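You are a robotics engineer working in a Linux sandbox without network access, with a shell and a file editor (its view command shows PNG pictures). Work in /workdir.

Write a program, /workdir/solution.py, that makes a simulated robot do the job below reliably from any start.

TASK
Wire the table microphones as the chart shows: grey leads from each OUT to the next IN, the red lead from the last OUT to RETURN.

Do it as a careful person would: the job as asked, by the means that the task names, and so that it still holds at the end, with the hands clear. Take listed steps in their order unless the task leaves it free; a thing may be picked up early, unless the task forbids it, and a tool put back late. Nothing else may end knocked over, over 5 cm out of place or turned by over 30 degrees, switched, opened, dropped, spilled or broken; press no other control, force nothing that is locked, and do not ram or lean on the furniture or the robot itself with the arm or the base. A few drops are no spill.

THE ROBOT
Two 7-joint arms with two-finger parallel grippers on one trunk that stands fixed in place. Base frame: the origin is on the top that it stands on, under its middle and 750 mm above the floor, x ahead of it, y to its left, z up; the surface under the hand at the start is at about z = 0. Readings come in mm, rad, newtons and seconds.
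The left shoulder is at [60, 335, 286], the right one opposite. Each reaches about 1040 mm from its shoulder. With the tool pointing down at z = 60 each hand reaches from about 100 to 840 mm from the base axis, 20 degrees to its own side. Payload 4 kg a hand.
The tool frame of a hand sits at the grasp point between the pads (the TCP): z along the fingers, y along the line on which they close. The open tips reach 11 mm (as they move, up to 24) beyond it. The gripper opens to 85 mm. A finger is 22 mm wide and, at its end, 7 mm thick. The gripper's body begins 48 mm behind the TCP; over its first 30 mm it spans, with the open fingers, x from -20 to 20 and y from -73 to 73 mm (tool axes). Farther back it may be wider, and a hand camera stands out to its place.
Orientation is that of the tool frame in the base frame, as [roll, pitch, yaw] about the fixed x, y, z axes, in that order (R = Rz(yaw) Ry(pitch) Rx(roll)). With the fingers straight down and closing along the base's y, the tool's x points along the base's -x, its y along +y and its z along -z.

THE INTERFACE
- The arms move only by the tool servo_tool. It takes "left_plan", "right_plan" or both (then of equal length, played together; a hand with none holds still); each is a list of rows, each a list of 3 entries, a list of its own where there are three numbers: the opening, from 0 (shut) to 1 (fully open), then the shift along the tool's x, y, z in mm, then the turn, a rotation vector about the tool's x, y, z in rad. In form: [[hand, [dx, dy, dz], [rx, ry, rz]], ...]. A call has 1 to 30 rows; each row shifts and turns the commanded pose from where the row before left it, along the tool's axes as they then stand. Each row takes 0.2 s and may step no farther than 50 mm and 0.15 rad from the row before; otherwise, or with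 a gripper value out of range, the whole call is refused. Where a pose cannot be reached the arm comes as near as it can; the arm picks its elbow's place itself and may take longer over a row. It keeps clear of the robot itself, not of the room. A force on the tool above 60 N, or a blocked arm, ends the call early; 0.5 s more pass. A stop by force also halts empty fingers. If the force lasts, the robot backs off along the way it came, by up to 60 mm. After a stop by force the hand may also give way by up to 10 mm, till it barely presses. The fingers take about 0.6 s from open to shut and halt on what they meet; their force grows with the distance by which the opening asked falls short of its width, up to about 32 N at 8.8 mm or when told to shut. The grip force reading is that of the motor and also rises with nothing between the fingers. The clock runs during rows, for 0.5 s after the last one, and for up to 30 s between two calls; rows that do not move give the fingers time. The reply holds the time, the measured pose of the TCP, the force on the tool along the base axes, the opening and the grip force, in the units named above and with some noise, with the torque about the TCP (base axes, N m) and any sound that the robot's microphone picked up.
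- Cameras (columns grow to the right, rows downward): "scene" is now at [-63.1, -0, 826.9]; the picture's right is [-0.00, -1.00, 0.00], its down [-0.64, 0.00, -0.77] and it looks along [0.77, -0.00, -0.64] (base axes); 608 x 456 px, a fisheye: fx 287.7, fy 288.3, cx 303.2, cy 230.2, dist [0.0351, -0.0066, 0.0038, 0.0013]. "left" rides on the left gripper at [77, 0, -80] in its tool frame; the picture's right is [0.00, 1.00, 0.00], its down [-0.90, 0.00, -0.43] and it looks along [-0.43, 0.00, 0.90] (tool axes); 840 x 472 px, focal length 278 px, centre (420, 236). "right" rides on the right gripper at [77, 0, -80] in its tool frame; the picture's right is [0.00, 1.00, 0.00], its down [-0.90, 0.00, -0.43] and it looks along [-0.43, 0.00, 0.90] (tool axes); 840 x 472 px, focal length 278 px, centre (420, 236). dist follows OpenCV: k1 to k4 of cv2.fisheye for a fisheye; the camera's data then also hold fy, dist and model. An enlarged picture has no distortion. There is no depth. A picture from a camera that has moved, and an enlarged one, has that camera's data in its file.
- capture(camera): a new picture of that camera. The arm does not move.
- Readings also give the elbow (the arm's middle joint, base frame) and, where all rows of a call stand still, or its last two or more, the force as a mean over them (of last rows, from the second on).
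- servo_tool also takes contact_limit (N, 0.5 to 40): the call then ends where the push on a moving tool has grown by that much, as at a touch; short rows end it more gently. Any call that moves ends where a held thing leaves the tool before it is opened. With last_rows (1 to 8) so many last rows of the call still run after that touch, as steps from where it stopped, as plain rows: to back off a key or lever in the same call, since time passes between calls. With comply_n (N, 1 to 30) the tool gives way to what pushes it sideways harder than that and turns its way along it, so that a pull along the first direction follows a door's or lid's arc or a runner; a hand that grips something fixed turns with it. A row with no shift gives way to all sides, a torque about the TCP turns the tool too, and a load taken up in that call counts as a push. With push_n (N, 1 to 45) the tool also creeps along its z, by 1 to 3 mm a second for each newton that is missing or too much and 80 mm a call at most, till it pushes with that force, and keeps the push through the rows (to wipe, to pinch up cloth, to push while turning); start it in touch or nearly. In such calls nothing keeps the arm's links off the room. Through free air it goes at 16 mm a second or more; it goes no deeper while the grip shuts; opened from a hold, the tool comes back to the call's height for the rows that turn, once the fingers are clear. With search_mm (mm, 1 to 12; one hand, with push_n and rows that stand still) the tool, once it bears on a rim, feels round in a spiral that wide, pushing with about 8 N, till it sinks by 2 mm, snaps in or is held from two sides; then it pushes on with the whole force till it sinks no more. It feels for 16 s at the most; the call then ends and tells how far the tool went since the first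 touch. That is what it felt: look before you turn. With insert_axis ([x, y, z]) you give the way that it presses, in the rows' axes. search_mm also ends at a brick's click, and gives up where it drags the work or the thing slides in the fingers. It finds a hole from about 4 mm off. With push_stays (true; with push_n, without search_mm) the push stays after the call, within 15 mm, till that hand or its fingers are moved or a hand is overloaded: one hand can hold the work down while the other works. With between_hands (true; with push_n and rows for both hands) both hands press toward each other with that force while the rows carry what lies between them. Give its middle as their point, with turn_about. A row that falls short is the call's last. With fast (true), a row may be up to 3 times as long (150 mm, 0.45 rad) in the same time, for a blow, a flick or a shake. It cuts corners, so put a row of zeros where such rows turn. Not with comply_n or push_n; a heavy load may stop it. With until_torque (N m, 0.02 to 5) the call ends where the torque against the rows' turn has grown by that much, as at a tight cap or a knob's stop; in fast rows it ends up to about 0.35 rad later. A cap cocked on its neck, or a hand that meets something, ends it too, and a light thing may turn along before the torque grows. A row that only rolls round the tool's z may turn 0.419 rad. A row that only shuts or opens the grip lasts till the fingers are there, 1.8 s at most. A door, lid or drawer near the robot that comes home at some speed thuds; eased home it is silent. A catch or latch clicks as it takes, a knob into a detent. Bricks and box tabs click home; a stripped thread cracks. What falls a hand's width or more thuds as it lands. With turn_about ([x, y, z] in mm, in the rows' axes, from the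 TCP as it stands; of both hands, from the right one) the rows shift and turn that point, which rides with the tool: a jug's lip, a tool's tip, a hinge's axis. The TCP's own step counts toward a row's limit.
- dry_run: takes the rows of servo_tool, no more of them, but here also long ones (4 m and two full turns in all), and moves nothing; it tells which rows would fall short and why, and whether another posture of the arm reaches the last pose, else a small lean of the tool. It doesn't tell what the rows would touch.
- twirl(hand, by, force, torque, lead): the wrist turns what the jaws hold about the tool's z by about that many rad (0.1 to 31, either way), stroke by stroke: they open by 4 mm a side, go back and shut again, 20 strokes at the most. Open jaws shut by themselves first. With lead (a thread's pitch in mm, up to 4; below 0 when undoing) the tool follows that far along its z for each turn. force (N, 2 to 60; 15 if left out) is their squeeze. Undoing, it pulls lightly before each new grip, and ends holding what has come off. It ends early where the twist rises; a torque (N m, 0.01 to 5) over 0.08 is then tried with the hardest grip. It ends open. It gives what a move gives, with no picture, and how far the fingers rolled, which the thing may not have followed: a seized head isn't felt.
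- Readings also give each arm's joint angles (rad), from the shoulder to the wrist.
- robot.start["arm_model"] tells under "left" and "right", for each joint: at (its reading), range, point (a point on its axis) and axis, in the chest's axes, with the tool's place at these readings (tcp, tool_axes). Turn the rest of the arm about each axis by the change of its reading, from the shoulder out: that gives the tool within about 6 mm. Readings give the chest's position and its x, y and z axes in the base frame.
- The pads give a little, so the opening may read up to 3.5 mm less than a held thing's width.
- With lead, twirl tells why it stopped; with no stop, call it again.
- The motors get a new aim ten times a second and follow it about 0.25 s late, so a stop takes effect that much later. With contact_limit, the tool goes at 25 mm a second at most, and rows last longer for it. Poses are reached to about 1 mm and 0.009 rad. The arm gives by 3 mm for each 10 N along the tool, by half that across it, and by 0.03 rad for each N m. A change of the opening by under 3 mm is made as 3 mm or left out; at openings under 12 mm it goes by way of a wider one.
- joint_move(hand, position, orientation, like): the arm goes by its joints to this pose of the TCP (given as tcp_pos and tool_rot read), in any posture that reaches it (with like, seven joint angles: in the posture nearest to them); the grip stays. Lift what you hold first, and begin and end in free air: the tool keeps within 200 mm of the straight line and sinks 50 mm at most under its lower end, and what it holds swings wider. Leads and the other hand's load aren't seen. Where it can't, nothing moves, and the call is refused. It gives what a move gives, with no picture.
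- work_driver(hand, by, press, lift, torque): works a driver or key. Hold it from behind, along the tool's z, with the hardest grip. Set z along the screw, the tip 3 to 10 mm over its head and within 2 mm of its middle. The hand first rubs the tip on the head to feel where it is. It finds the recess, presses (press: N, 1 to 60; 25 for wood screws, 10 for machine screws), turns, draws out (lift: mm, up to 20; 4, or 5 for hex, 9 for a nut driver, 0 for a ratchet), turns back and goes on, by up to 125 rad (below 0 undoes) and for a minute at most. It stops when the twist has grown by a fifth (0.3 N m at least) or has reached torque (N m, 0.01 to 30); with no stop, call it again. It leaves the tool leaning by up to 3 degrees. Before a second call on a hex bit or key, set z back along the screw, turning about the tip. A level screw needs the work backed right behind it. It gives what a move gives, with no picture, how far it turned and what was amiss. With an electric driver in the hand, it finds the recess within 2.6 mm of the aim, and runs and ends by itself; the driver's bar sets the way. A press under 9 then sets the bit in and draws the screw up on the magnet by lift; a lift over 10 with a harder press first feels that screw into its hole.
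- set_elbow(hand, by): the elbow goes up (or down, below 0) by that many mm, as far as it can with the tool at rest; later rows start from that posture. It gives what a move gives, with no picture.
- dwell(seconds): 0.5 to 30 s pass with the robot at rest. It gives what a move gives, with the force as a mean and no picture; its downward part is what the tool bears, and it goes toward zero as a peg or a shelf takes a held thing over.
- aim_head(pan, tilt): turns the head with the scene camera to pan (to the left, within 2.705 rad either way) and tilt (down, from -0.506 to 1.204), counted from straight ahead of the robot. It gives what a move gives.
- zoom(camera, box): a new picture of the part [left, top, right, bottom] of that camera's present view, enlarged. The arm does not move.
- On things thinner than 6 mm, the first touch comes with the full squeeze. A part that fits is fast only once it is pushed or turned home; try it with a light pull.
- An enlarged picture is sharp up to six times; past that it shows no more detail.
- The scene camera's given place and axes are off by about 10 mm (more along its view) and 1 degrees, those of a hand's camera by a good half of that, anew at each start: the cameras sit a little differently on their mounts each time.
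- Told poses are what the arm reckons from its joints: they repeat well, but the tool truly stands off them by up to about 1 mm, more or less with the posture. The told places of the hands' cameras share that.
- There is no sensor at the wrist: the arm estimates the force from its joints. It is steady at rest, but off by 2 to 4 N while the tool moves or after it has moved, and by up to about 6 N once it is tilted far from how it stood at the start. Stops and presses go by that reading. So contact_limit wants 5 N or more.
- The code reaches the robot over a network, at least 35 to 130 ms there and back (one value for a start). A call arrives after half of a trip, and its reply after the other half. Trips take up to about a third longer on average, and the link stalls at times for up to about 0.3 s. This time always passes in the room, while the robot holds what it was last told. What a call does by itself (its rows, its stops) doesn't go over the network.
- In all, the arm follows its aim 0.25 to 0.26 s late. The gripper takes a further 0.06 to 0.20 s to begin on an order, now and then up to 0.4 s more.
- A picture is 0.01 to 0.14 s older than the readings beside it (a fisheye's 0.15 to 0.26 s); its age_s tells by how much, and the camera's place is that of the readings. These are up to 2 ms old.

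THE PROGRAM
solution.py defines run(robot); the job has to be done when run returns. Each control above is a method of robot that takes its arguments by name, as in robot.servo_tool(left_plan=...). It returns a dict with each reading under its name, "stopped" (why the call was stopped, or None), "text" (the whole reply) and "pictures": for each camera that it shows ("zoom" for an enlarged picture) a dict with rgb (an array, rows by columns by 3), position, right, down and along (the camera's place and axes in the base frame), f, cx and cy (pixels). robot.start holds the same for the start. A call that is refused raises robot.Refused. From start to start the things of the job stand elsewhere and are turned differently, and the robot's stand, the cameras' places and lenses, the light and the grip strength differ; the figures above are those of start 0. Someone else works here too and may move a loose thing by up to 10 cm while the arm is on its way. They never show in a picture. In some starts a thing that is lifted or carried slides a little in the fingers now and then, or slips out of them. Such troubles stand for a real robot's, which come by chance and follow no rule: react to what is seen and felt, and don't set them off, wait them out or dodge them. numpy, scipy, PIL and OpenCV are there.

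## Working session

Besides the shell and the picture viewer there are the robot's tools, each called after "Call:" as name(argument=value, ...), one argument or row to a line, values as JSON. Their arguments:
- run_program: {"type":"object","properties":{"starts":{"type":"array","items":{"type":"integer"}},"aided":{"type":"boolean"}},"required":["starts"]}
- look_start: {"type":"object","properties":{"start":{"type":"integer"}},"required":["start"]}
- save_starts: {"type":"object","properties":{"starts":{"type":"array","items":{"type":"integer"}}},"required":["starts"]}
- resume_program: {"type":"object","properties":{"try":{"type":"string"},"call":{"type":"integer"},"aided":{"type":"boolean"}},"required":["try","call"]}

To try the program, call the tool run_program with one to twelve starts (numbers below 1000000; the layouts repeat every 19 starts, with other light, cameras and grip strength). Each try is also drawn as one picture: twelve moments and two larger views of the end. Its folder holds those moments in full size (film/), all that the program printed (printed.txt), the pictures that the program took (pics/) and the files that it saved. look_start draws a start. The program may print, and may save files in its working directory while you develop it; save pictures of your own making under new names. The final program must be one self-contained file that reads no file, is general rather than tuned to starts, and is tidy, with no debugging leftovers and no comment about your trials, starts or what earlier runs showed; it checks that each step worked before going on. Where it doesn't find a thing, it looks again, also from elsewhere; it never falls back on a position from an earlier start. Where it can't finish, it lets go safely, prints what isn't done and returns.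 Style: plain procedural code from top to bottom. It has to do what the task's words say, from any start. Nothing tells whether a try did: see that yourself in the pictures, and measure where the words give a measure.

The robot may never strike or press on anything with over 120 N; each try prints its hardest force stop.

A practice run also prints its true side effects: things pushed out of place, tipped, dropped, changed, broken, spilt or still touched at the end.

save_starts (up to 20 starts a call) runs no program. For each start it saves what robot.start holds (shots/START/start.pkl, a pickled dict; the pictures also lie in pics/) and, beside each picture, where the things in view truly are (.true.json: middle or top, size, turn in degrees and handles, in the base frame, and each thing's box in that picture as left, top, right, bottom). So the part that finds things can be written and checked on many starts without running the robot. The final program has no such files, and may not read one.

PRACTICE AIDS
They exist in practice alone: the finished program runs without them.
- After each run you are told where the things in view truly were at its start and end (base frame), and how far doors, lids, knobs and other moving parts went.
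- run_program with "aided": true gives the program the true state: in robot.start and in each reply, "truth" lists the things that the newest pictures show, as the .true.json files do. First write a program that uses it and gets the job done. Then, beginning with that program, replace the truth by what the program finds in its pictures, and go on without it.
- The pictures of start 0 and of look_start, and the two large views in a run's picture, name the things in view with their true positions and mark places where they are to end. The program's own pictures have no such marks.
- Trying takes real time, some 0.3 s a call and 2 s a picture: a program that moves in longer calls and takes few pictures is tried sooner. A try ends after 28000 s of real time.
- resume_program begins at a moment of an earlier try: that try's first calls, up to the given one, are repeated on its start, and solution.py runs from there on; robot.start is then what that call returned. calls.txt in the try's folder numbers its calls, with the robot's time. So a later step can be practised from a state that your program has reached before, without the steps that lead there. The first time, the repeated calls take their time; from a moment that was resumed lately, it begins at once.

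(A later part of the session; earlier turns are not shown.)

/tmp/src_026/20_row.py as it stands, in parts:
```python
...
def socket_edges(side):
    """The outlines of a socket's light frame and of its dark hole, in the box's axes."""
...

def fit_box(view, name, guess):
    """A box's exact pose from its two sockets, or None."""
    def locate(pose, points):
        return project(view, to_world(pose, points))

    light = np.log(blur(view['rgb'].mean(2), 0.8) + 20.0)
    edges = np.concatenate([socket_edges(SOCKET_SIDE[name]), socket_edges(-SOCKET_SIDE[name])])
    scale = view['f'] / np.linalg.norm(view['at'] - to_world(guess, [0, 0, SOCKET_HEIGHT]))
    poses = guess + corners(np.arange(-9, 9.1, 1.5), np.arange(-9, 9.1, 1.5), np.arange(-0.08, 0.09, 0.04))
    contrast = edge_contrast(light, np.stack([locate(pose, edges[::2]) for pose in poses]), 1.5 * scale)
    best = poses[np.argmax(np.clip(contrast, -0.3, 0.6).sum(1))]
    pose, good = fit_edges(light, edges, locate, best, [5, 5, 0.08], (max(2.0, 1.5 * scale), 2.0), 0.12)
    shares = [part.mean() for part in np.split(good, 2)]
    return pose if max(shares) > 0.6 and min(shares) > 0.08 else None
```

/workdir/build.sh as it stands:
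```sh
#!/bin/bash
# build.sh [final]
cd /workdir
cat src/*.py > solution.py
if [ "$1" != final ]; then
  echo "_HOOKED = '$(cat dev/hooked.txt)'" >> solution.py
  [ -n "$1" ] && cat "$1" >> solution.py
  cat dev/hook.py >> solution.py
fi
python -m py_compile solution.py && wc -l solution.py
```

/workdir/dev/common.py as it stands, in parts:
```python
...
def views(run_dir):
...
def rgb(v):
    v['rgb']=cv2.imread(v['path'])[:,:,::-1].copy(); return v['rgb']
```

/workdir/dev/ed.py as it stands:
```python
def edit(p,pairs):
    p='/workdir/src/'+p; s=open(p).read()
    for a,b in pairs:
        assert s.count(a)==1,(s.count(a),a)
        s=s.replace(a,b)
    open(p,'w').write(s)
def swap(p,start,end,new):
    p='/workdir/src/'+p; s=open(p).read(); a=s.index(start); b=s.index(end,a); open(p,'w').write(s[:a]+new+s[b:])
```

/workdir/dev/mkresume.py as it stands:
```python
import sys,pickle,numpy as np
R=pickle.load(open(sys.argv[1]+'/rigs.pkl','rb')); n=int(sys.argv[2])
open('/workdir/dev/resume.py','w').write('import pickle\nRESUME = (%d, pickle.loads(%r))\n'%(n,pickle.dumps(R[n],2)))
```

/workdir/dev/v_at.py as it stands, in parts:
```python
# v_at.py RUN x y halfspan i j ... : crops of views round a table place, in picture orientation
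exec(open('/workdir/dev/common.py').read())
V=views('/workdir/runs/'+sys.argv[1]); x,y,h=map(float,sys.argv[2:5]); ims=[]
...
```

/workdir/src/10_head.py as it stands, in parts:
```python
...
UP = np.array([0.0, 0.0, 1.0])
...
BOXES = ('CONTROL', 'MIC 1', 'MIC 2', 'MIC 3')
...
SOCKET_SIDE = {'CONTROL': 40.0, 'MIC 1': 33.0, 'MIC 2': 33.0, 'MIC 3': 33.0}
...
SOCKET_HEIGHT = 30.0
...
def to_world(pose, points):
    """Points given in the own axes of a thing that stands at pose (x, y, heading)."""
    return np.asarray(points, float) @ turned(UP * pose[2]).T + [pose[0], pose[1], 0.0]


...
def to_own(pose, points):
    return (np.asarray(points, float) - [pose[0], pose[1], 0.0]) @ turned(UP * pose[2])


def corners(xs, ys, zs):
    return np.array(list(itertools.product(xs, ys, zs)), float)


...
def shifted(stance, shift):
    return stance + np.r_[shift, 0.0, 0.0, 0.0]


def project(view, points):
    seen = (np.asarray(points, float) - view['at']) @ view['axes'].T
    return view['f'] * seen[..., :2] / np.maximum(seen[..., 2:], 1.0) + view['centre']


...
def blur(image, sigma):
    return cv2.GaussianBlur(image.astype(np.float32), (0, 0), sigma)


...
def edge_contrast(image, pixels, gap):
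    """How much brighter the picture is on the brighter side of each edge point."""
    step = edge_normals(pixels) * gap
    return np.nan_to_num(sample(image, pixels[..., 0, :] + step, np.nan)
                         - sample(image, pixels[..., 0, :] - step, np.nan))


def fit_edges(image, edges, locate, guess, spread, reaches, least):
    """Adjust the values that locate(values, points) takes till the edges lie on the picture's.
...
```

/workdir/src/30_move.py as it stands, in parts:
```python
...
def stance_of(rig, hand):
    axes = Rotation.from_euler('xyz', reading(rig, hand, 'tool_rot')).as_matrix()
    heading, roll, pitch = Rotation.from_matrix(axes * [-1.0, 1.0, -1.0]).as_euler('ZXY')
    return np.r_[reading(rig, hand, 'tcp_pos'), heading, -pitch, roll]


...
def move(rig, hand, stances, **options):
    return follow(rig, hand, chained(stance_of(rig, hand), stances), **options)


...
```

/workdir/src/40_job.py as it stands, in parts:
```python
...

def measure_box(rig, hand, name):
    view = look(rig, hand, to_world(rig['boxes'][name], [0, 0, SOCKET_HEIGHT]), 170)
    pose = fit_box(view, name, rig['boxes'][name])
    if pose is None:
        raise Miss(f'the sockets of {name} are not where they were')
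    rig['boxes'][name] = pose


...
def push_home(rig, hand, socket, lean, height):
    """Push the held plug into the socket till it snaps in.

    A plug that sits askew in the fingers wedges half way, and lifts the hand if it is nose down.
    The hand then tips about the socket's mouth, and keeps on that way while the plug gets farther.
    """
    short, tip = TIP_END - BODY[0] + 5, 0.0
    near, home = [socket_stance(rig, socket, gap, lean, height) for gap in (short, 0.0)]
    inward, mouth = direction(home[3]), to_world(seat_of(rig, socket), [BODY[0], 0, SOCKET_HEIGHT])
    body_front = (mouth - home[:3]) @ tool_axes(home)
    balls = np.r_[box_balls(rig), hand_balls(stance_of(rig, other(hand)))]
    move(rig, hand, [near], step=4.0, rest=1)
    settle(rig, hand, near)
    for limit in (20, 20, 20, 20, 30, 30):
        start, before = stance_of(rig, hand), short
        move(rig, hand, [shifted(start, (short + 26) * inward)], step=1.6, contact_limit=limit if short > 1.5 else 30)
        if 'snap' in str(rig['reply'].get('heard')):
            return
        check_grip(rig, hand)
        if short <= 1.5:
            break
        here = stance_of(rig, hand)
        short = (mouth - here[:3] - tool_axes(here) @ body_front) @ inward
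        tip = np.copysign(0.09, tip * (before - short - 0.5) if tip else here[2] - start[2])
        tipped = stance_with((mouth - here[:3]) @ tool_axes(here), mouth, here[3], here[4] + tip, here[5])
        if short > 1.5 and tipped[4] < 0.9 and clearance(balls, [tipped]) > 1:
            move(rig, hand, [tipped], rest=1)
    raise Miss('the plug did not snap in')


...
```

View /tmp/v.png

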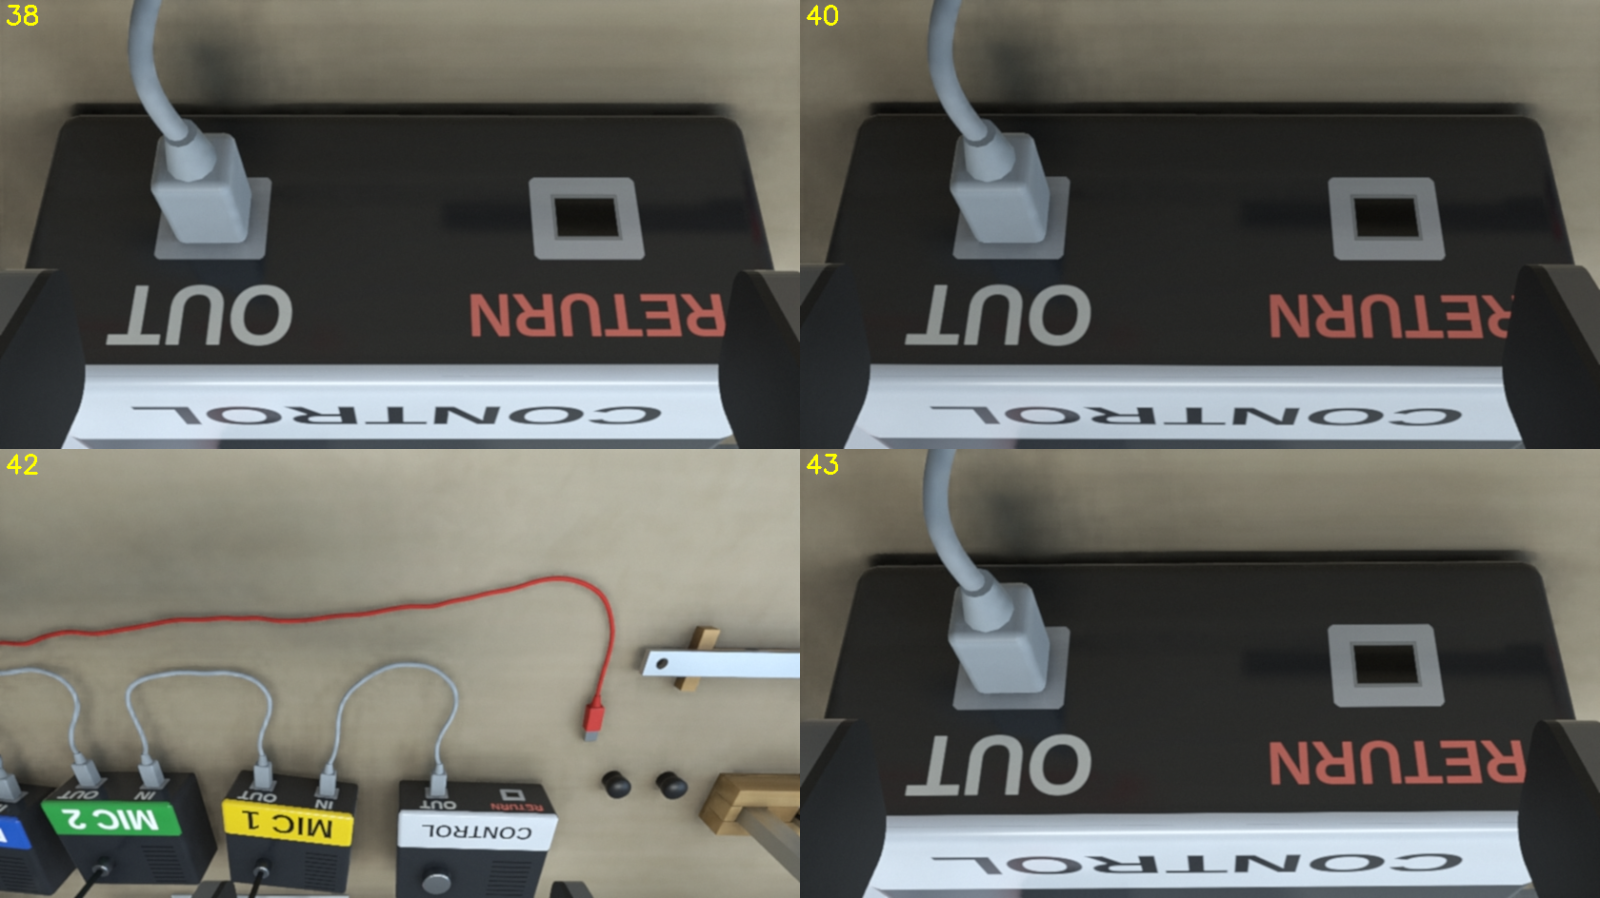

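```bash
cd /workdir && cat dev/common.py | head -40; cat > dev/t_share.py <<'E'
exec(open('/workdir/dev/common.py').read())
import glob
src=open('/workdir/src/20_row.py').read()
s=src[src.index('def fit_box'):].replace('def fit_box','def fit2').replace("    return pose if max","    return pose, good, scale\n    return pose if max")
exec(s)
rows=[]
for run in sys.argv[1:]:
    V=views(run)
    for i,v in enumerate(V):
        if v['tag']!='measure_box': continue
        name=min(BOXES,key=lambda n:np.linalg.norm(v['boxes'][n][:2]-v['target'][:2]))
        v=dict(v,rgb=rgb(v))
        pose,good,scale=fit2(v,name,v['boxes'][name])
        sh=good.reshape(2,2,40).mean(2)
        rows.append((max(sh.mean(1)),run[5:],i,name,round(v['stance'][4],2),round(scale,1),sh.round(2).tolist()))
rows.sort()
for r in rows[:25]: print(r)
print(len(rows),np.percentile([r[0] for r in rows],[5,25,50]))
E
python dev/t_share.py runs/033_start67 runs/033_start5[0-3] runs/031_start48
```

```text
import json,glob,pickle,cv2,numpy as np,sys
np.set_printoptions(precision=2,suppress=True,linewidth=200)
for f in sorted(glob.glob('/workdir/src/*.py')): exec(compile(open(f).read(),f,'exec'))
def load(p):
    d=json.load(open(p[:-4]+'.json'))
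    return dict(at=np.array(d['position']),axes=np.array([d['right'],d['down'],d['along']]),f=d['f'],centre=np.array([d['cx'],d['cy']])-.5,rgb=cv2.imread(p)[:,:,::-1].copy())
def truth(s):
    seen={}
    for c in ['scene','left','right']:
        for t in json.load(open(f'/workdir/shots/{s%19}/pics/000_{c}.true.json'))['things']:
            seen[(t['name'],tuple(t['centre']))]=t
    boxes={};plugs=[]
    for t in seen.values():
        if 'yaw' not in t: continue
        h=np.radians(t['yaw']+90)
        for n,k in zip(BOXES,('contr','yellow','green','blue')):
            if t['name'].startswith(k): boxes[n]=np.r_[(np.array(t['centre'])-(65 if k=='contr' else 82.5)*direction(h))[:2],wrap(h)]
        if 'plug' in t['name']: plugs.append((t['name'].split()[0],np.r_[t['centre'][:2],wrap(h)]))
    return boxes,plugs
def tile(name,ims,c,w=None):
    if w: ims=[cv2.resize(i,(w,int(i.shape[0]*w/i.shape[1])),interpolation=cv2.INTER_AREA) for i in ims]
    H=max(i.shape[0] for i in ims);W=max(i.shape[1] for i in ims)
    ims=[np.pad(i if i.ndim==3 else np.dstack([i]*3),((0,H-i.shape[0]),(0,W-i.shape[1]),(0,0))) for i in ims]
    while len(ims)%c: ims.append(np.zeros_like(ims[0]))
    cv2.imwrite(name,np.vstack([np.hstack(ims[i:i+c]) for i in range(0,len(ims),c)])[:,:,::-1])
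def views(run_dir):
    V=pickle.load(open(run_dir+'/views.pkl','rb'))
    P=sorted(glob.glob(run_dir+'/pics/*_zoom.png'),key=lambda p:int(p.split('/')[-1].split('_')[0]))
    J=[json.load(open(p[:-4]+'.json')) for p in P]
    k=0
    for v in V:
        while not(abs(J[k]['f']-v['f'])<0.6 and abs(J[k]['cx']-.5-v['centre'][0])<0.6 and abs(J[k]['cy']-.5-v['centre'][1])<0.6): k+=1
        v['path']=P[k]; k+=1
    return V
def rgb(v):
    v['rgb']=cv2.imread(v['path'])[:,:,::-1].copy(); return v['rgb']
(np.float64(0.875), '031_start48', 35, 'CONTROL', np.float64(0.7), np.float64(4.9), [[0.75, 1.0], [0.42, 0.02]])
(np.float64(0.875), '033_start67', 2, 'CONTROL', np.float64(0.25), np.float64(4.8), [[1.0, 0.75], [0.48, 0.5]])
(np.float64(0.975), '033_start67', 40, 'CONTROL', np.float64(0.55), np.float64(4.9), [[1.0, 0.95], [0.1, 0.0]])
(np.float64(0.9875), '033_start67', 43, 'CONTROL', np.float64(0.55), np.float64(4.9), [[1.0, 0.98], [0.35, 0.0]])
(np.float64(1.0), '031_start48', 2, 'CONTROL', np.float64(0.25), np.float64(4.7), [[1.0, 1.0], [1.0, 1.0]])
(np.float64(1.0), '031_start48', 3, 'CONTROL', np.float64(0.25), np.float64(4.7), [[1.0, 1.0], [1.0, 1.0]])
(np.float64(1.0), '031_start48', 6, 'MIC 1', np.float64(0.25), np.float64(4.7), [[1.0, 1.0], [1.0, 1.0]])
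(np.float64(1.0), '031_start48', 7, 'MIC 1', np.float64(0.25), np.float64(4.7), [[1.0, 1.0], [1.0, 1.0]])
(np.float64(1.0), '031_start48', 10, 'MIC 1', np.float64(0.25), np.float64(4.7), [[0.6, 0.0], [1.0, 1.0]])
(np.float64(1.0), '031_start48', 11, 'MIC 1', np.float64(0.25), np.float64(4.7), [[0.75, 0.0], [1.0, 1.0]])
(np.float64(1.0), '031_start48', 14, 'MIC 2', np.float64(0.25), np.float64(4.7), [[1.0, 1.0], [1.0, 1.0]])
(np.float64(1.0), '031_start48', 15, 'MIC 2', np.float64(0.25), np.float64(4.7), [[1.0, 1.0], [1.0, 1.0]])
(np.float64(1.0), '031_start48', 18, 'MIC 2', np.float64(0.25), np.float64(4.7), [[0.6, 0.0], [1.0, 1.0]])
(np.float64(1.0), '031_start48', 19, 'MIC 2', np.float64(0.25), np.float64(4.7), [[0.75, 0.0], [1.0, 1.0]])
(np.float64(1.0), '031_start48', 25, 'MIC 3', np.float64(0.26), np.float64(4.7), [[1.0, 1.0], [1.0, 1.0]])
(np.float64(1.0), '031_start48', 26, 'MIC 3', np.float64(0.26), np.float64(4.7), [[1.0, 1.0], [1.0, 1.0]])
(np.float64(1.0), '031_start48', 29, 'MIC 3', np.float64(0.2), np.float64(4.7), [[0.75, 0.0], [1.0, 1.0]])
(np.float64(1.0), '031_start48', 31, 'MIC 3', np.float64(0.25), np.float64(4.7), [[0.72, 0.0], [1.0, 1.0]])
(np.float64(1.0), '031_start48', 32, 'MIC 3', np.float64(0.25), np.float64(4.7), [[0.72, 0.0], [1.0, 1.0]])
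(np.float64(1.0), '031_start48', 36, 'CONTROL', np.float64(0.7), np.float64(4.9), [[1.0, 1.0], [0.32, 0.05]])
(np.float64(1.0), '033_start50', 2, 'MIC 3', np.float64(0.25), np.float64(4.7), [[1.0, 1.0], [1.0, 1.0]])
(np.float64(1.0), '033_start50', 3, 'MIC 3', np.float64(0.25), np.float64(4.7), [[1.0, 1.0], [1.0, 1.0]])
(np.float64(1.0), '033_start50', 6, 'MIC 2', np.float64(0.25), np.float64(4.7), [[1.0, 1.0], [1.0, 1.0]])
(np.float64(1.0), '033_start50', 7, 'MIC 2', np.float64(0.25), np.float64(4.7), [[1.0, 1.0], [1.0, 1.0]])
(np.float64(1.0), '033_start50', 10, 'MIC 2', np.float64(0.26), np.float64(4.7), [[1.0, 1.0], [0.78, 0.0]])
101 [1. 1. 1.]
```

```bash
cd /workdir && cat > dev/t_share.py <<'E'
exec(open('/workdir/dev/common.py').read())
import glob
def fit3(view, name, guess, dz):
    def locate(pose, points):
        return project(view, to_world(pose, points) + UP * pose[3])
    light = np.log(blur(view['rgb'].mean(2), 0.8) + 20.0)
    edges = np.concatenate([socket_edges(SOCKET_SIDE[name]), socket_edges(-SOCKET_SIDE[name])])
    scale = view['f'] / np.linalg.norm(view['at'] - to_world(guess, [0, 0, SOCKET_HEIGHT]))
    poses = np.r_[guess,0] + np.c_[(c:=corners(np.arange(-9, 9.1, 1.5), np.arange(-9, 9.1, 1.5), np.arange(-0.08, 0.09, 0.04))),np.zeros(len(c))]
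    contrast = edge_contrast(light, np.stack([locate(pose, edges[::2]) for pose in poses]), 1.5 * scale)
    best = poses[np.argmax(np.clip(contrast, -0.3, 0.6).sum(1))]
    pose, good = fit_edges(light, edges, locate, best, [5, 5, 0.08, dz], (max(2.0, 1.5 * scale), 2.0), 0.12)
    return pose, good.reshape(2,80).mean(1), (edge_contrast(light, locate(pose, edges), 1.2*scale)>0.12).reshape(2,80).mean(1)
np.set_printoptions(precision=3)
for run in sys.argv[1:]:
    V=views(run)
    for i,v in enumerate(V):
        if v['tag']!='measure_box': continue
        name=min(BOXES,key=lambda n:np.linalg.norm(v['boxes'][n][:2]-v['target'][:2]))
        if V[i-1]['tag']=='measure_box' and name!='CONTROL': continue
        v=dict(v,rgb=rgb(v))
        a=fit3(v,name,v['boxes'][name],1e-3); b=fit3(v,name,v['boxes'][name],1.0)
        d=to_own(a[0][:3],np.r_[b[0][:2],0])
        print(run[5:],i,name,round(v['stance'][4],2),a[0][:3],a[1].round(2),a[2].round(2),'| d',d[:2].round(2),round(b[0][2]-a[0][2],3),'z',round(b[0][3],2),b[1].round(2))
E
python dev/t_share.py runs/033_start67 runs/033_start74 runs/033_start68 runs/031_start48
```

```text
033_start67 2 CONTROL 0.25 [666.136 -61.235  -1.593] [0.88 0.49] [1.   0.79] | d [2.73 0.71] 0.0 z -2.0 [1. 1.]
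033_start67 3 CONTROL 0.25 [667.915 -61.013  -1.593] [0.49 1.  ] [0.86 1.  ] | d [ 2.7  -0.79] -0.001 z -1.98 [1. 1.]
033_start67 6 MIC 1 0.25 [480.16  -57.45   -1.709] [0.61 1.  ] [1. 1.] | d [ 2.21 -0.43] -0.0 z -1.6 [1. 1.]
033_start67 10 MIC 1 0.25 [480.219 -57.653  -1.707] [0.16 1.  ] [0.4 1. ] | d [ 2.14 -0.53] -0.004 z -1.44 [0.39 1.  ]
033_start67 12 MIC 1 0.25 [480.381 -57.658  -1.707] [0.16 1.  ] [0.41 1.  ] | d [ 2.16 -0.51] -0.004 z -1.47 [0.39 1.  ]
033_start67 16 MIC 2 0.25 [301.149 -54.372  -1.578] [0.62 1.  ] [1. 1.] | d [ 1.52 -0.27] -0.0 z -1.08 [1. 1.]
033_start67 20 MIC 2 0.24 [301.47  -54.19   -1.575] [0.18 1.  ] [0.4 1. ] | d [ 1.66 -0.39] -0.003 z -1.11 [0.39 1.  ]
033_start67 26 MIC 3 0.25 [128.586 -52.891  -1.511] [0.62 1.  ] [1. 1.] | d [ 1.41 -0.23] -0.001 z -1.04 [1. 1.]
033_start67 30 MIC 3 0.2 [142.88  -67.719  -1.712] [0.22 1.  ] [0.41 1.  ] | d [ 1.27 -0.25] -0.003 z -0.94 [0.39 1.  ]
033_start67 34 MIC 3 0.25 [142.49  -68.026  -1.711] [0.4 1. ] [0.4 1. ] | d [ 1.19 -0.3 ] -0.002 z -0.79 [0.4 1. ]
033_start67 38 CONTROL 0.55 [665.876 -60.751  -1.565] [1.   0.06] [1.   0.24] | d [3.57 0.64] -0.023 z -2.19 [1.   0.36]
033_start67 40 CONTROL 0.55 [665.977 -61.079  -1.564] [0.98 0.05] [1.   0.41] | d [3.01 0.59] -0.024 z -1.9 [1.   0.36]
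033_start67 43 CONTROL 0.55 [665.92  -59.475  -1.603] [0.99 0.18] [1.   0.19] | d [4.75 0.89] 0.012 z -2.1 [1.   0.36]
033_start67 44 CONTROL 0.55 [665.908 -61.09   -1.556] [1.  0.1] [1.   0.39] | d [3.1  0.54] -0.033 z -2.13 [1.   0.36]
033_start74 2 MIC 3 0.25 [ 392.829 -301.573    0.046] [0.96 1.  ] [1. 1.] | d [-1.35 -0.01] -0.001 z 1.01 [1. 1.]
033_start74 6 MIC 3 0.41 [ 420.789 -299.061   -0.317] [0.62 1.  ] [1. 1.] | d [-1.96  0.15] -0.001 z 1.17 [1. 1.]
033_start74 10 MIC 2 0.1 [ 404.839 -147.076    0.004] [1. 1.] [1. 1.] | d [-0.26  0.03] -0.001 z 0.35 [1. 1.]
033_start74 14 MIC 2 0.25 [ 406.923 -147.617    0.007] [1.   0.29] [1.   0.41] | d [-1.1  -0.19] -0.004 z 0.74 [1.   0.39]
033_start74 18 MIC 1 0.25 [401.482  24.665  -0.025] [1. 1.] [1. 1.] | d [-0.47  0.03] -0.0 z 0.44 [1. 1.]
033_start74 22 MIC 1 0.25 [403.603  24.111  -0.021] [1.   0.29] [1.  0.4] | d [-1.36 -0.26] -0.005 z 0.91 [1.  0.4]
033_start74 26 CONTROL 0.25 [390.059 220.11    0.041] [1. 1.] [1. 1.] | d [-0.17  0.02] -0.0 z 0.17 [1. 1.]
033_start74 27 CONTROL 0.25 [390.042 220.095   0.04 ] [1. 1.] [1. 1.] | d [-0.17  0.02] -0.0 z 0.18 [1. 1.]
033_start74 32 MIC 3 0.25 [ 420.223 -298.675   -0.321] [0.3 1. ] [0.39 1.  ] | d [-1.26  0.18] 0.004 z 0.87 [0.38 1.  ]
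033_start74 36 CONTROL 0.01 [391.775 219.43    0.044] [1.   0.29] [1.  0.4] | d [-0.72 -0.14] -0.002 z 0.66 [1.  0.4]
033_start74 37 CONTROL 0.01 [391.863 219.403   0.045] [1.   0.31] [1.  0.4] | d [-0.67 -0.12] -0.002 z 0.62 [1.   0.39]
033_start68 2 CONTROL 0.25 [394.777 222.138   0.008] [1. 1.] [1. 1.] | d [ 0.53 -0.08] -0.0 z -0.48 [1. 1.]
033_start68 3 CONTROL 0.25 [394.619 222.086   0.008] [1. 1.] [1. 1.] | d [ 0.63 -0.09] -0.0 z -0.56 [1. 1.]
033_start68 6 MIC 1 0.25 [415.127  30.137  -0.001] [1. 1.] [1. 1.] | d [-0.95  0.  ] -0.001 z 0.79 [1. 1.]
033_start68 10 MIC 1 0.25 [419.36   30.601  -0.003] [1. 1.] [1. 1.] | d [-1.52  0.04] -0.0 z 1.19 [1. 1.]
033_start68 14 MIC 1 0.25 [416.206  32.892  -0.008] [0.39 1.  ] [0.41 1.  ] | d [ 0.26 -0.03] 0.0 z -0.25 [0.39 1.  ]
033_start68 18 MIC 2 0.25 [ 402.138 -116.543   -0.073] [1. 1.] [1. 1.] | d [-1.33  0.02] 0.0 z 1.06 [1. 1.]
033_start68 22 MIC 2 0.26 [ 400.432 -114.451   -0.068] [0.39 1.  ] [0.4 1. ] | d [ 0.37 -0.05] -0.001 z -0.31 [0.39 1.  ]
033_start68 26 MIC 3 0.25 [ 410.685 -293.303   -0.057] [1. 1.] [1. 1.] | d [-1.05  0.03] 0.0 z 0.85 [1. 1.]
033_start68 30 MIC 3 0.1 [ 410.583 -292.851   -0.043] [0.4 1. ] [0.4 1. ] | d [ 0.19 -0.01] -0.0 z -0.21 [0.4 1. ]
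033_start68 35 CONTROL 0.1 [398.439 220.53    0.007] [1.   0.28] [1.  0.4] | d [-1.02 -0.26] -0.003 z 0.86 [1.   0.39]
033_start68 36 CONTROL 0.1 [398.727 220.598   0.009] [1.   0.29] [1.  0.4] | d [-1.21 -0.37] -0.003 z 1.01 [1.  0.4]
031_start48 2 CONTROL 0.25 [669.025 -63.732   4.698] [1. 1.] [1. 1.] | d [-0.56  0.05] -0.001 z 0.43 [1. 1.]
031_start48 3 CONTROL 0.25 [669.207 -63.738   4.699] [1. 1.] [1. 1.] | d [-0.68  0.05] -0.0 z 0.53 [1. 1.]
031_start48 6 MIC 1 0.25 [481.082 -60.023   4.583] [1. 1.] [1. 1.] | d [-0.9   0.04] -0.001 z 0.68 [1. 1.]
031_start48 10 MIC 1 0.25 [481.    -60.586   4.579] [0.3 1. ] [0.39 1.  ] | d [-1.06  0.03] 0.003 z 0.69 [0.39 1.  ]
031_start48 14 MIC 2 0.25 [302.981 -56.289   4.715] [1. 1.] [1. 1.] | d [-0.84  0.04] -0.0 z 0.62 [1. 1.]
031_start48 18 MIC 2 0.25 [302.269 -56.97    4.719] [0.3 1. ] [0.39 1.  ] | d [-1.14  0.08] 0.004 z 0.75 [0.38 1.  ]
031_start48 25 MIC 3 0.26 [130.314 -55.026   4.782] [1. 1.] [1. 1.] | d [-0.95  0.05] 0.0 z 0.72 [1. 1.]
031_start48 29 MIC 3 0.2 [144.784 -70.146   4.573] [0.38 1.  ] [0.4 1. ] | d [-0.74 -0.06] 0.002 z 0.53 [0.38 1.  ]
031_start48 31 MIC 3 0.25 [144.725 -70.697   4.571] [0.36 1.  ] [0.39 1.  ] | d [-0.96  0.  ] 0.003 z 0.64 [0.38 1.  ]
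031_start48 35 CONTROL 0.7 [670.095 -62.511   4.663] [0.88 0.22] [1.   0.49] | d [ 0.26 -0.52] 0.043 z 0.59 [1.  0.4]
031_start48 36 CONTROL 0.7 [669.767 -63.824   4.691] [1.   0.19] [1.   0.46] | d [-0.94 -0.5 ] 0.015 z 0.59 [1.   0.39]
```

```bash
cd /workdir && cat > /tmp/e.py <<'E'
exec(open('dev/ed.py').read())
swap('20_row.py','def fit_box(',None,'''def fit_box(view, name, guess):
    """A box's exact pose from its two sockets, or None. Their height is left a little play, for the arm's errors."""
    def locate(values, points):
        return project(view, to_world(values, points) + UP * sum(values[3:]))

    light = np.log(blur(view['rgb'].mean(2), 0.8) + 20.0)
    edges = np.concatenate([socket_edges(SOCKET_SIDE[name]), socket_edges(-SOCKET_SIDE[name])])
    scale = view['f'] / np.linalg.norm(view['at'] - to_world(guess, [0, 0, SOCKET_HEIGHT]))
    poses = guess + corners(np.arange(-9, 9.1, 1.5), np.arange(-9, 9.1, 1.5), np.arange(-0.08, 0.09, 0.04))
    contrast = edge_contrast(light, np.stack([locate(pose, edges[::2]) for pose in poses]), 1.5 * scale)
    best = poses[np.argmax(np.clip(contrast, -0.3, 0.6).sum(1))]
    values, good = fit_edges(light, edges, locate, np.r_[best, 0.0], [5, 5, 0.08, 1.0],
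                             (max(2.0, 1.5 * scale), 2.0), 0.12)
    shares = [part.mean() for part in np.split(good, 2)]
    return values[:3] if max(shares) > 0.6 and min(shares) > 0.08 else None
''')
E
cat dev/ed.py; show(){ n=$(grep -n "< serve MISS" runs/$1/log.txt | sed -n "$2p" | cut -d: -f1); sed -n "$((n-$3)),$((n+$4))p" runs/$1/log.txt | grep -v "find_plugs\|is_\|dry\|> route"| cut -c1-200; echo .....; }; show 033_start74 1 42 8;  show 033_start68 1 42 8; show 033_start59 2 34 5
```

```text
def edit(p,pairs):
    p='/workdir/src/'+p; s=open(p).read()
    for a,b in pairs:
        assert s.count(a)==1,(s.count(a),a)
        s=s.replace(a,b)
    open(p,'w').write(s)
def swap(p,start,end,new):
    p='/workdir/src/'+p; s=open(p).read(); a=s.index(start); b=s.index(end,a); open(p,'w').write(s[:a]+new+s[b:])
    < route ([430.6 -259.3 440.3 -1.48 -0 -0.01],[410 -361.6 115.3 -3.89 0 -0.25])
  < plan_insertion {}
  #31 L 19 [330 -307.4 81.6] F [1 -1 -0] w [85.3] el [222 -10 473] q [1.14 1.58]  
  > measure_box left MIC 3
    look 2 measure_box call 32
    > fit_box MIC 3 [392 -304.2 0.04]
    < fit_box [392.8 -301.6 0.05]
  #33 R 19 [410.8 -363.2 115] F [0 -1 1] w [0] el [195 -379 681] q [-0.31 -0.04]  
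  > hold_down right [410 -361.6 90.31 2.39 0 -0.25]
    #34 R 10 contact_limit=6 [410.3 -361.2 89.5] F [-0 -0 1] w [0] el [220 -390 671] q [-0.33 0.01] stopped in row 10 (right hand): LIMIT 
    #35 R 5 push_n=36 push_stays=True [410.3 -361.1 89.1] F [-11 -4 36] w [0] el [220 -390 670] q [-0.32 0.01]  
  > measure_box left MIC 3
    look 3 measure_box call 36
    > fit_box MIC 3 [392.8 -301.6 0.05]
    < fit_box [392.8 -301.6 0.05]
  #37 L 6 [276.7 -233.5 86.6] F [-0 0 -2] w [25.5] el [203 27 540] q [1.15 1.27]  
  > pick_plug grey [288.1 -231.7 0.18]
    look 4 pick_plug call 38
    #39 L 2 [273.8 -232.1 44.5] F [1 0 -3] w [25.5] el [207 14 522] q [1.15 1.24]  
    #40 L 5 contact_limit=8 [274.4 -232 27] F [0 -0 -1] w [25.5] el [206 7 513] q [1.16 1.21]  
    #41 L 2 [274.5 -232 27.2] F [0 -0 -1] w [15.1] el [206 7 513] q [1.16 1.21]  
  < pick_plug ([285.8 -230.1 0.18],2.19)
  #42 L 13 [336.1 -271.5 50.5] F [0 1 -1] w [15.1] el [237 7 489] q [1.09 1.51]  
  > push_home left (MIC 3,IN) 0.25 2.19
    #43 L 5 [349.8 -269.6 50.2] F [-1 0 -1] w [15.1] el [243 8 485] q [1.07 1.54]  
    #44 L 2 [349.5 -270.7 50.5] F [-0 -0 -1] w [15.1] el [243 7 484] q [1.07 1.54]  
    #45 L 27 contact_limit=20 [355.5 -270.7 51.3] F [-1 -1 -0] w [15.1] el [248 9 483] q [1.06 1.57] stopped in row 16 (left hand): LIMIT 
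    #46 L 2 [353.2 -270.5 47.4] F [0 -0 -2] w [15.1] el [225 0 488] q [1.12 1.46]  
    #47 L 24 contact_limit=20 [356.7 -269.6 48] F [-1 3 0] w [14.8] el [228 1 487] q [1.12 1.47] stopped in row 12 (left hand): LIMIT 
    #48 L 2 [355.2 -269.6 44.4] F [-2 5 1] w [14.8] el [206 -8 489] q [1.18 1.37]  
    #49 L 22 contact_limit=20 [355.7 -269.6 44.5] F [-1 3 1] w [14.8] el [207 -9 488] q [1.18 1.38] stopped in row 11 (left hand): LIMIT 
    #50 L 2 [354.1 -269.5 41.4] F [-2 4 2] w [14.8] el [184 -18 487] q [1.24 1.27]  
    #51 L 22 contact_limit=20 [353.9 -269.6 41.4] F [-2 5 2] w [15.1] el [185 -19 486] q [1.24 1.28] stopped in row 11 (left hand): LIMIT 
    #52 L 2 [355 -269.7 44.3] F [-2 4 -0] w [15.1] el [205 -10 488] q [1.18 1.37]  
    #53 L 22 contact_limit=30 [373.7 -268 44.2] F [-21 11 5] w [15.1] el [218 -6 484] q [1.14 1.42]  
    #54 L 10 contact_limit=30 [394.6 -267.8 43.7] F [-14 6 -0] w [15.1] el [228 -4 479] q [1.12 1.46]  
  < push_home MISS the plug did not snap in
< serve MISS the plug did not snap in
> clear_away
  #55 L 11 [341.3 -272.5 52] F [1 0 -0] w [15.1] el [236 6 488] q [1.09 1.51]  
  #56 L 10 [274 -232.2 39] F [-0 1 -1] w [15.1] el [205 12 521] q [1.16 1.23]  
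  #57 L 3 contact_limit=6 [274.3 -232.1 27.1] F [-1 1 0] w [15.1] el [206 7 513] q [1.16 1.22]  
  #58 L 2 [274.5 -232 26.6] F [-0 1 -1] w [26.7] el [208 8 512] q [1.16 1.23]  
  #59 L 4 [263.9 -233.7 83.1] F [-1 1 -2] w [26.7] el [197 24 541] q [1.17 1.25]  
  #60 R 3 [412.5 -358.1 105.6] F [1 -0 -0] w [0] el [205 -381 677] q [-0.3 -0.03]  
STATE at call 60
.....
    look 6 measure_box call 57
    > fit_box MIC 1 [410.9 32.78 0]
    < fit_box [415.1 30.14 -0]
  #58 R 12 [506.4 72.1 117.4] F [0 1 1] w [0] el [339 -114 515] q [0.67 0.59]  
  > hold_down right [505.9 73.49 91.02 4.71 0.2 0]
    #59 R 10 contact_limit=6 [505.7 73.4 91.3] F [-1 1 2] w [0] el [347 -114 505] q [0.66 0.56] stopped in row 10 (right hand): LIMIT 
    #60 R 5 push_n=36 push_stays=True [505.7 73.2 91] F [-11 -5 37] w [0] el [347 -119 509] q [0.65 0.56]  
  > measure_box left MIC 1
    look 7 measure_box call 61
    > fit_box MIC 1 [415.1 30.14 -0]
    < fit_box [415.4 30.17 -0]
  #62 L 7 [305.2 66.3 87] F [3 -1 0] w [25.5] el [212 243 668] q [0.55 1.79]  
  > pick_plug grey [315.2 60.73 -0.52]
    look 8 pick_plug call 63
    #64 L 2 [305.1 66.2 44.9] F [2 -4 -0] w [25.5] el [197 169 650] q [0.89 1.43]  
    #65 L 5 contact_limit=8 [305.9 64.6 26.4] F [1 -1 0] w [25.5] el [152 102 627] q [1.21 1.6]  
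    #66 L 2 [305.9 64.9 26.8] F [1 -1 -1] w [25.5] el [149 100 627] q [1.23 1.62]  
    #67 L 2 [305.8 65.1 26.9] F [1 -0 0] w [25.5] el [151 102 628] q [1.22 1.61]  
    #68 L 2 [305.2 66.3 26.3] F [0 -1 0] w [25.5] el [147 97 625] q [1.24 1.64]  
    #69 L 2 [305.3 65.3 26.6] F [2 0 -1] w [25.5] el [155 105 629] q [1.19 1.58]  
    #70 L 2 [305.3 65.3 26.7] F [1 0 -0] w [15.2] el [155 105 629] q [1.19 1.58]  
  < pick_plug ([315.2 58.71 -0.6],1.69)
  #71 L 14 [360.6 62.9 50.2] F [1 1 0] w [15.2] el [237 182 638] q [0.72 1.4]  
  > push_home left (MIC 1,IN) 0.25 1.69
    #72 L 5 [374 63.9 50.1] F [-0 0 1] w [15.2] el [246 186 634] q [0.68 1.44]  
    #73 L 2 [373.9 62.6 50.1] F [0 1 1] w [15.2] el [246 185 634] q [0.68 1.44]  
    #74 L 2 [373.9 62.7 50.3] F [1 0 -1] w [15.2] el [246 187 635] q [0.68 1.44]  
    #75 L 27 contact_limit=20 [379.6 63.4 50.4] F [2 0 -0] w [15.2] el [252 191 633] q [0.65 1.48] stopped in row 12 (left hand): LIMIT 
    #76 L 2 [378.2 63.4 47.2] F [2 -1 0] w [15.2] el [202 142 635] q [0.95 1.24]  
    #77 L 24 contact_limit=20 [383.8 63.8 46.3] F [2 -1 -1] w [14.8] el [207 144 633] q [0.92 1.26] stopped in row 9 (left hand): LIMIT 
    #78 L 2 [382.1 63.9 43.9] F [2 1 1] w [14.8] el [134 79 616] q [1.31 0.91]  
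    #79 L 20 contact_limit=20 [382.2 64.1 44] F [2 -1 2] w [14.8] el [135 80 616] q [1.31 0.91] stopped in row 9 (left hand): LIMIT 
    #80 L 2 [383.3 63.8 46.7] F [4 1 1] w [14.8] el [213 149 633] q [0.89 1.2]  
    #81 L 20 contact_limit=20 [384 63.9 47.1] F [2 1 1] w [15.2] el [218 154 634] q [0.86 1.24] stopped in row 8 (left hand): LIMIT 
    #82 L 2 [382.3 63.9 44] F [4 -2 2] w [14.8] el [134 80 616] q [1.31 0.87]  
    #83 L 20 contact_limit=30 [387.4 64.1 43.3] F [10 -1 0] w [14.8] el [144 84 617] q [1.26 0.88] stopped in row 13 (left hand): LIMIT 
    #84 L 17 contact_limit=30 [388.4 64 42.8] F [2 -2 1] w [14.8] el [151 89 618] q [1.23 0.89] stopped in row 15 (left hand): LIMIT 
  < push_home MISS the plug did not snap in
< serve MISS the plug did not snap in
> clear_away
  #85 L 6 [356.2 62.5 51.6] F [0 -1 0] w [15.2] el [226 174 640] q [0.78 1.37]  
  #86 L 11 [303.9 65.1 38.9] F [3 -1 -1] w [14.8] el [165 133 643] q [1.11 1.44]  
  #87 L 3 contact_limit=6 [306.8 65.4 27] F [2 -1 1] w [14.8] el [149 100 627] q [1.23 1.63]  
  #88 L 2 [306.6 65.4 27.2] F [2 -1 2] w [27.4] el [149 100 627] q [1.23 1.63]  
  #89 L 4 [298 71.4 82] F [1 -2 -3] w [27.4] el [206 238 670] q [0.59 1.8]  
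  #90 R 3 [506 69.5 97] F [0 1 -0] w [0] el [346 -118 510] q [0.65 0.56]  
STATE at call 90
.....
    < route ([430.8 259.4 440 2.41 -0 -0],[332.7 36.87 80.01 -0.08 0.25 0])
    < route ([430.5 -260.4 439.1 -0.82 -0 -0],[447.1 65.03 226 -1.6 0.2 0],[492.1 65.03 116 -1.65 0.2 0])
  < plan_insertion {}
  #182 L 23 [332 37 80.8] F [0 1 -0] w [85.3] el [240 209 647] q [0.62 1.38]  
  > measure_box left MIC 1
    look 21 measure_box call 183
    > fit_box MIC 1 [394.2 32.01 -0.08]
    < fit_box [395.2 31.46 -0.08]
  #184 R 12 [495.3 66.5 117.1] F [0 0 1] w [0] el [262 -51 527] q [0.96 0.82]  
  > hold_down right [492.1 65.03 91.02 4.63 0.2 0]
    #185 R 10 contact_limit=6 [491.4 63.9 91.4] F [-0 -1 1] w [0] el [264 -46 519] q [0.96 0.82] stopped in row 10 (right hand): LIMIT 
    #186 R 5 push_n=36 push_stays=True [491.5 63.5 91.1] F [-8 -3 36] w [0] el [263 -50 525] q [0.96 0.83]  
  > measure_box left MIC 1
    look 22 measure_box call 187
    > fit_box MIC 1 [395.2 31.46 -0.08]
    < fit_box [395.2 31.45 -0.08]
  #188 L 7 [305.1 151.9 86.8] F [0 1 -0] w [25.6] el [196 243 674] q [0.6 1.01]  
  > pick_plug grey [315.8 156.4 0.39]
    look 23 pick_plug call 189
    #190 L 2 [305.7 150.1 44.4] F [0 0 -1] w [25.6] el [220 192 650] q [0.74 0.74]  
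    #191 L 5 contact_limit=8 [306.1 148.7 27] F [1 1 0] w [25.6] el [220 163 638] q [0.83 0.55]  
    #192 L 2 [306.1 149.4 27.7] F [0 1 1] w [25.6] el [219 163 638] q [0.83 0.55]  
    #193 L 2 [306.1 149.6 26.8] F [-0 1 2] w [25.6] el [219 162 637] q [0.83 0.54]  
    #194 L 2 [306.2 149.6 27.3] F [1 1 1] w [15.1] el [220 162 637] q [0.83 0.56]  
  < pick_plug ([316.6 154.4 0.43],2.29)
  #195 L 14 [306.2 149.3 72.6] F [0 1 -0] w [0] el [208 226 666] q [0.65 0.92] stopped in row 4 (left hand): the held thing left the tool 
< serve MISS the plug slipped out of the fingers
> clear_away
  #196 R 3 [491.3 59.4 98.2] F [0 1 -1] w [0] el [265 -52 526] q [0.95 0.83]  
STATE at call 196
> serve (MIC 1,IN) 2 1
.....
```

```bash
cd /workdir && python - <<'E'
import re
s=open('/tmp/e.py').read().replace("swap('20_row.py','def fit_box(',None,'''","p='/workdir/src/20_row.py'; t=open(p).read(); open(p,'w').write(t[:t.index('def fit_box(')]+'''")
exec(s)
E
tail -18 src/20_row.py; cat dev/pushes.py; python dev/pushes.py bad runs/029* runs/030* runs/031* runs/033* | cut -c1-260
```

```text
    return np.concatenate(edges)


def fit_box(view, name, guess):
    """A box's exact pose from its two sockets, or None. Their height is left a little play, for the arm's errors."""
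    def locate(values, points):
        return project(view, to_world(values, points) + UP * sum(values[3:]))

    light = np.log(blur(view['rgb'].mean(2), 0.8) + 20.0)
    edges = np.concatenate([socket_edges(SOCKET_SIDE[name]), socket_edges(-SOCKET_SIDE[name])])
    scale = view['f'] / np.linalg.norm(view['at'] - to_world(guess, [0, 0, SOCKET_HEIGHT]))
    poses = guess + corners(np.arange(-9, 9.1, 1.5), np.arange(-9, 9.1, 1.5), np.arange(-0.08, 0.09, 0.04))
    contrast = edge_contrast(light, np.stack([locate(pose, edges[::2]) for pose in poses]), 1.5 * scale)
    best = poses[np.argmax(np.clip(contrast, -0.3, 0.6).sum(1))]
    values, good = fit_edges(light, edges, locate, np.r_[best, 0.0], [5, 5, 0.08, 1.0],
                             (max(2.0, 1.5 * scale), 2.0), 0.12)
    shares = [part.mean() for part in np.split(good, 2)]
    return values[:3] if max(shares) > 0.6 and min(shares) > 0.08 else None
import sys,re
# list the pushes of runs: view index, socket, lean, height, width, calls
for run in sys.argv[2:]:
    L=open(f'/workdir/runs/{run}/log.txt').read().split('\n'); view=None
    for i,l in enumerate(L):
        if 'inhand call' in l: view=l.split()[1]
        if '> push_home' in l:
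            j=next(k for k in range(i,len(L)) if '< push_home' in L[k] or 'snap' in L[k-1]); ok='MISS' not in L[j] and 'False' not in L[j]
            if sys.argv[1]=='bad' and ok: continue
            rows=[x for x in L[i+1:j] if ' #' in x]
            pos=lambda x:[float(v) for v in re.search(r'\[([^\]]*)\]',x).group(1).split()]
            k=next(n for n,x in enumerate(rows) if 'contact_limit' in x); p0=pos(rows[k-1])
            txt=[]
            for x in rows[k:]:
                p=pos(x); m=re.search(r'in row (\d+)',x)
                txt.append('d%.1f z%.1f w%s r%s%s'%(((p[0]-p0[0])**2+(p[1]-p0[1])**2)**.5,p[2]-p0[2],re.search(r'w \[([^\]]*)',x).group(1),m.group(1) if m else '-',' snap' if 'sna' in x else ''))
            print(run[-2:]+':'+str(view),*l.split()[2:],'w',re.search(r'w \[([^\]]*)',rows[k-1]).group(1),'|',' | '.join(txt))Traceback (most recent call last):
  File "/workdir/dev/pushes.py", line 4, in <module>
    L=open(f'/workdir/runs/{run}/log.txt').read().split('\n'); view=None
      ~~~~^^^^^^^^^^^^^^^^^^^^^^^^^^^^^^^^
FileNotFoundError: [Errno 2] No such file or directory: '/workdir/runs/runs/029_start19/log.txt'
```

```bash
cd /workdir && python dev/pushes.py all $(cd runs; ls -d 029* 030* 031* 032* 033*) > /tmp/p.txt; wc -l /tmp/p.txt; awk -F'|' 'NF>2' /tmp/p.txt | sed 's/:None//' | cut -c1-300; echo; awk -F'|' 'NF==2' /tmp/p.txt | grep -o " r[0-9]*" | sort | uniq -c | tr '\n' ' '
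```

```text
289 /tmp/p.txt
30 right (MIC 1,OUT) 0.25 2.39 w 15.1 | d12.7 z0.5 w0 r9 | d11.5 z-2.1 w0 r- | d25.1 z-2.8 w0 r18 | d31.2 z-4.1 w0 r-
34 left (MIC 2,IN) 0.25 2.19 w 15.2 | d16.2 z0.9 w14.8 r19 | d26.8 z0.1 w15.2 r17 snap
36 right (MIC 1,OUT) 0.25 2.49 w 14.7 | d14.2 z-1.5 w14.7 r18 | d19.3 z-1.7 w14.7 r14
36 left (MIC 1,IN) 0.25 2.09 w 15.1 | d6.4 z-1.8 w15.1 r12 | d8.2 z2.4 w15.1 r- | d15.4 z3.2 w15.1 r13 | d24.7 z3.8 w14.7 r17 snap
35 left (MIC 3,IN) 0.25 1.79 w 15.1 | d12.3 z-0.2 w15.1 r16 | d13.6 z1.5 w14.8 r- | d13.8 z1.2 w14.8 r10 | d11.9 z-1.4 w14.8 r- | d17.0 z-1.1 w14.8 r12 snap
54 left (CONTROL,OUT) 0.25 1.99 w 14.7 | d13.9 z-1.0 w14.7 r18 | d14.9 z1.5 w14.7 r- | d15.8 z1.5 w15 r10 | d21.5 z1.7 w15 r- snap
42 left (MIC 2,OUT) 0.25 1.89 w 14.7 | d14.1 z0.6 w14.7 r16 | d12.3 z-2.2 w14.7 r- | d17.6 z-2.2 w14.7 r11 snap
44 left (CONTROL,RETURN) 0.25 2.89 w 14.8 | d12.9 z0.3 w14.8 r18 | d10.6 z-2.5 w14.8 r- | d10.8 z-2.3 w14.8 r9 | d11.7 z0.3 w14.8 r- | d17.6 z0.3 w14.8 r13 snap
48 left (MIC 2,OUT) 0.25 2.29 w 14.9 | d13.5 z0.4 w14.9 r17 | d11.2 z-2.7 w14.9 r- | d16.6 z-2.4 w14.9 r12 snap
48 left (CONTROL,RETURN) 0.7 2.92 w 15.1 | d11.6 z-0.2 w15.1 r17 | d13.0 z2.9 w15.1 r- | d13.3 z3.0 w15.1 r11 | d10.9 z-0.8 w15.1 r- | d16.4 z-0.1 w15.1 r14 snap
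48 left (CONTROL,RETURN) 0.7 0.522 w 15.1 | d8.0 z-1.0 w15.1 r17 | d9.0 z2.2 w15.1 r- | d13.4 z2.8 w14.9 r13 | d13.8 z2.8 w14.9 r11 | d11.7 z0.8 w14.9 r- | d11.8 z1.1 w15.1 r10 | d13.2 z4.1 w15.1 r- | d20.3 z4.7 w15.1 r19 snap
53 left (MIC 2,IN) 0.25 2.39 w 14.8 | d16.9 z0.2 w14.8 r19 | d29.1 z-0.6 w15.2 r- snap
59 left (MIC 3,IN) 0.4 1.83 w 14.8 | d14.3 z1.0 w14.8 r19 | d11.6 z-2.3 w14.8 r- | d14.1 z-2.1 w14.8 r11 | d12.3 z-4.2 w14.8 r- | d12.3 z-4.0 w14.8 r12 | d12.8 z-1.3 w14.8 r- | d18.4 z-1.0 w14.8 r15 snap
68 left (MIC 1,IN) 0.25 1.69 w 15.2 | d5.7 z0.1 w15.2 r12 | d4.4 z-3.1 w15.2 r- | d10.0 z-4.0 w14.8 r9 | d8.3 z-6.4 w14.8 r- | d8.4 z-6.3 w14.8 r9 | d9.5 z-3.6 w14.8 r- | d10.2 z-3.2 w15.2 r8 | d8.5 z-6.3 w14.8 r- | d13.6 z-7.0 w14.8 r13 | d14.6 z-7.5 w14.8 r15
72 left (MIC 2,IN) 0.25 2.69 w 14.8 | d14.9 z0.5 w15.2 r18 | d12.8 z-2.7 w15.2 r- | d14.2 z-2.5 w15.2 r10 | d24.0 z-2.2 w15.2 r- snap
74 left (MIC 3,IN) 0.25 2.19 w 15.1 | d6.0 z0.8 w15.1 r16 | d3.7 z-3.1 w15.1 r- | d7.3 z-2.5 w14.8 r12 | d5.8 z-6.1 w14.8 r- | d6.3 z-6.0 w14.8 r11 | d4.8 z-9.1 w14.8 r- | d4.5 z-9.1 w15.1 r11 | d5.6 z-6.2 w15.1 r- | d24.4 z-6.3 w15.1 r- | d45.2 z-6.8 w15.1 r-
74 left (MIC 2,IN) 0.25 1.99 w 14.8 | d15.9 z-0.8 w14.8 r21 | d26.5 z-0.5 w15.1 r- snap

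     50  r       1  r13       1  r16       1  r17       8  r18      51  r19      77  r20      69  r21      35  r22      18  r23       7  r24       3  r25       1  r26 
```

```bash
cd /workdir && cat > /tmp/e.py <<'E'
exec(open('dev/ed.py').read())
edit('40_job.py',[
('''    The hand then tips about the socket's mouth, and keeps on that way while the plug gets farther.
''','''    The hand then tips about the socket's mouth, and keeps on that way while the plug gets farther.
    Only a plug that is well in is pushed firmly, and none once the box has begun to slide.
'''),
('''    for limit in (20, 20, 20, 20, 30, 30):
        start, before = stance_of(rig, hand), short
        move(rig, hand, [shifted(start, (short + 26) * inward)], step=1.6, contact_limit=limit if short > 1.5 else 30)
''','''    for count in range(6):
        start, before, firmly = stance_of(rig, hand), short, count > 3 or short <= 1.5
        if firmly and not -4 < short < 6:
            break
        move(rig, hand, [shifted(start, (short + 26) * inward)], step=1.6, contact_limit=30 if firmly else 20)
'''),
])
E
python /tmp/e.py; sed -n '/^def push_home/,/^def plug_in/p' src/40_job.py; grep -n STATE runs/033_start72/log.txt | sed -n 6,9p; python dev/mkresume.py runs/033_start72 185 && ./build.sh dev/resume.py
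```

```text
def push_home(rig, hand, socket, lean, height):
    """Push the held plug into the socket till it snaps in.

    A plug that sits askew in the fingers wedges half way, and lifts the hand if it is nose down.
    The hand then tips about the socket's mouth, and keeps on that way while the plug gets farther.
    Only a plug that is well in is pushed firmly, and none once the box has begun to slide.
    """
    short, tip = TIP_END - BODY[0] + 5, 0.0
    near, home = [socket_stance(rig, socket, gap, lean, height) for gap in (short, 0.0)]
    inward, mouth = direction(home[3]), to_world(seat_of(rig, socket), [BODY[0], 0, SOCKET_HEIGHT])
    body_front = (mouth - home[:3]) @ tool_axes(home)
    balls = np.r_[box_balls(rig), hand_balls(stance_of(rig, other(hand)))]
    move(rig, hand, [near], step=4.0, rest=1)
    settle(rig, hand, near)
    for count in range(6):
        start, before, firmly = stance_of(rig, hand), short, count > 3 or short <= 1.5
        if firmly and not -4 < short < 6:
            break
        move(rig, hand, [shifted(start, (short + 26) * inward)], step=1.6, contact_limit=30 if firmly else 20)
        if 'snap' in str(rig['reply'].get('heard')):
            return
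        check_grip(rig, hand)
        if short <= 1.5:
            break
        here = stance_of(rig, hand)
        short = (mouth - here[:3] - tool_axes(here) @ body_front) @ inward
        tip = np.copysign(0.09, tip * (before - short - 0.5) if tip else here[2] - start[2])
        tipped = stance_with((mouth - here[:3]) @ tool_axes(here), mouth, here[3], here[4] + tip, here[5])
        if short > 1.5 and tipped[4] < 0.9 and clearance(balls, [tipped]) > 1:
            move(rig, hand, [tipped], rest=1)
    raise Miss('the plug did not snap in')


def plug_in(rig, socket, plug, plan):
403:STATE at call 163
471:STATE at call 185
555:STATE at call 217
565:STATE at call 219
1444 solution.py
```

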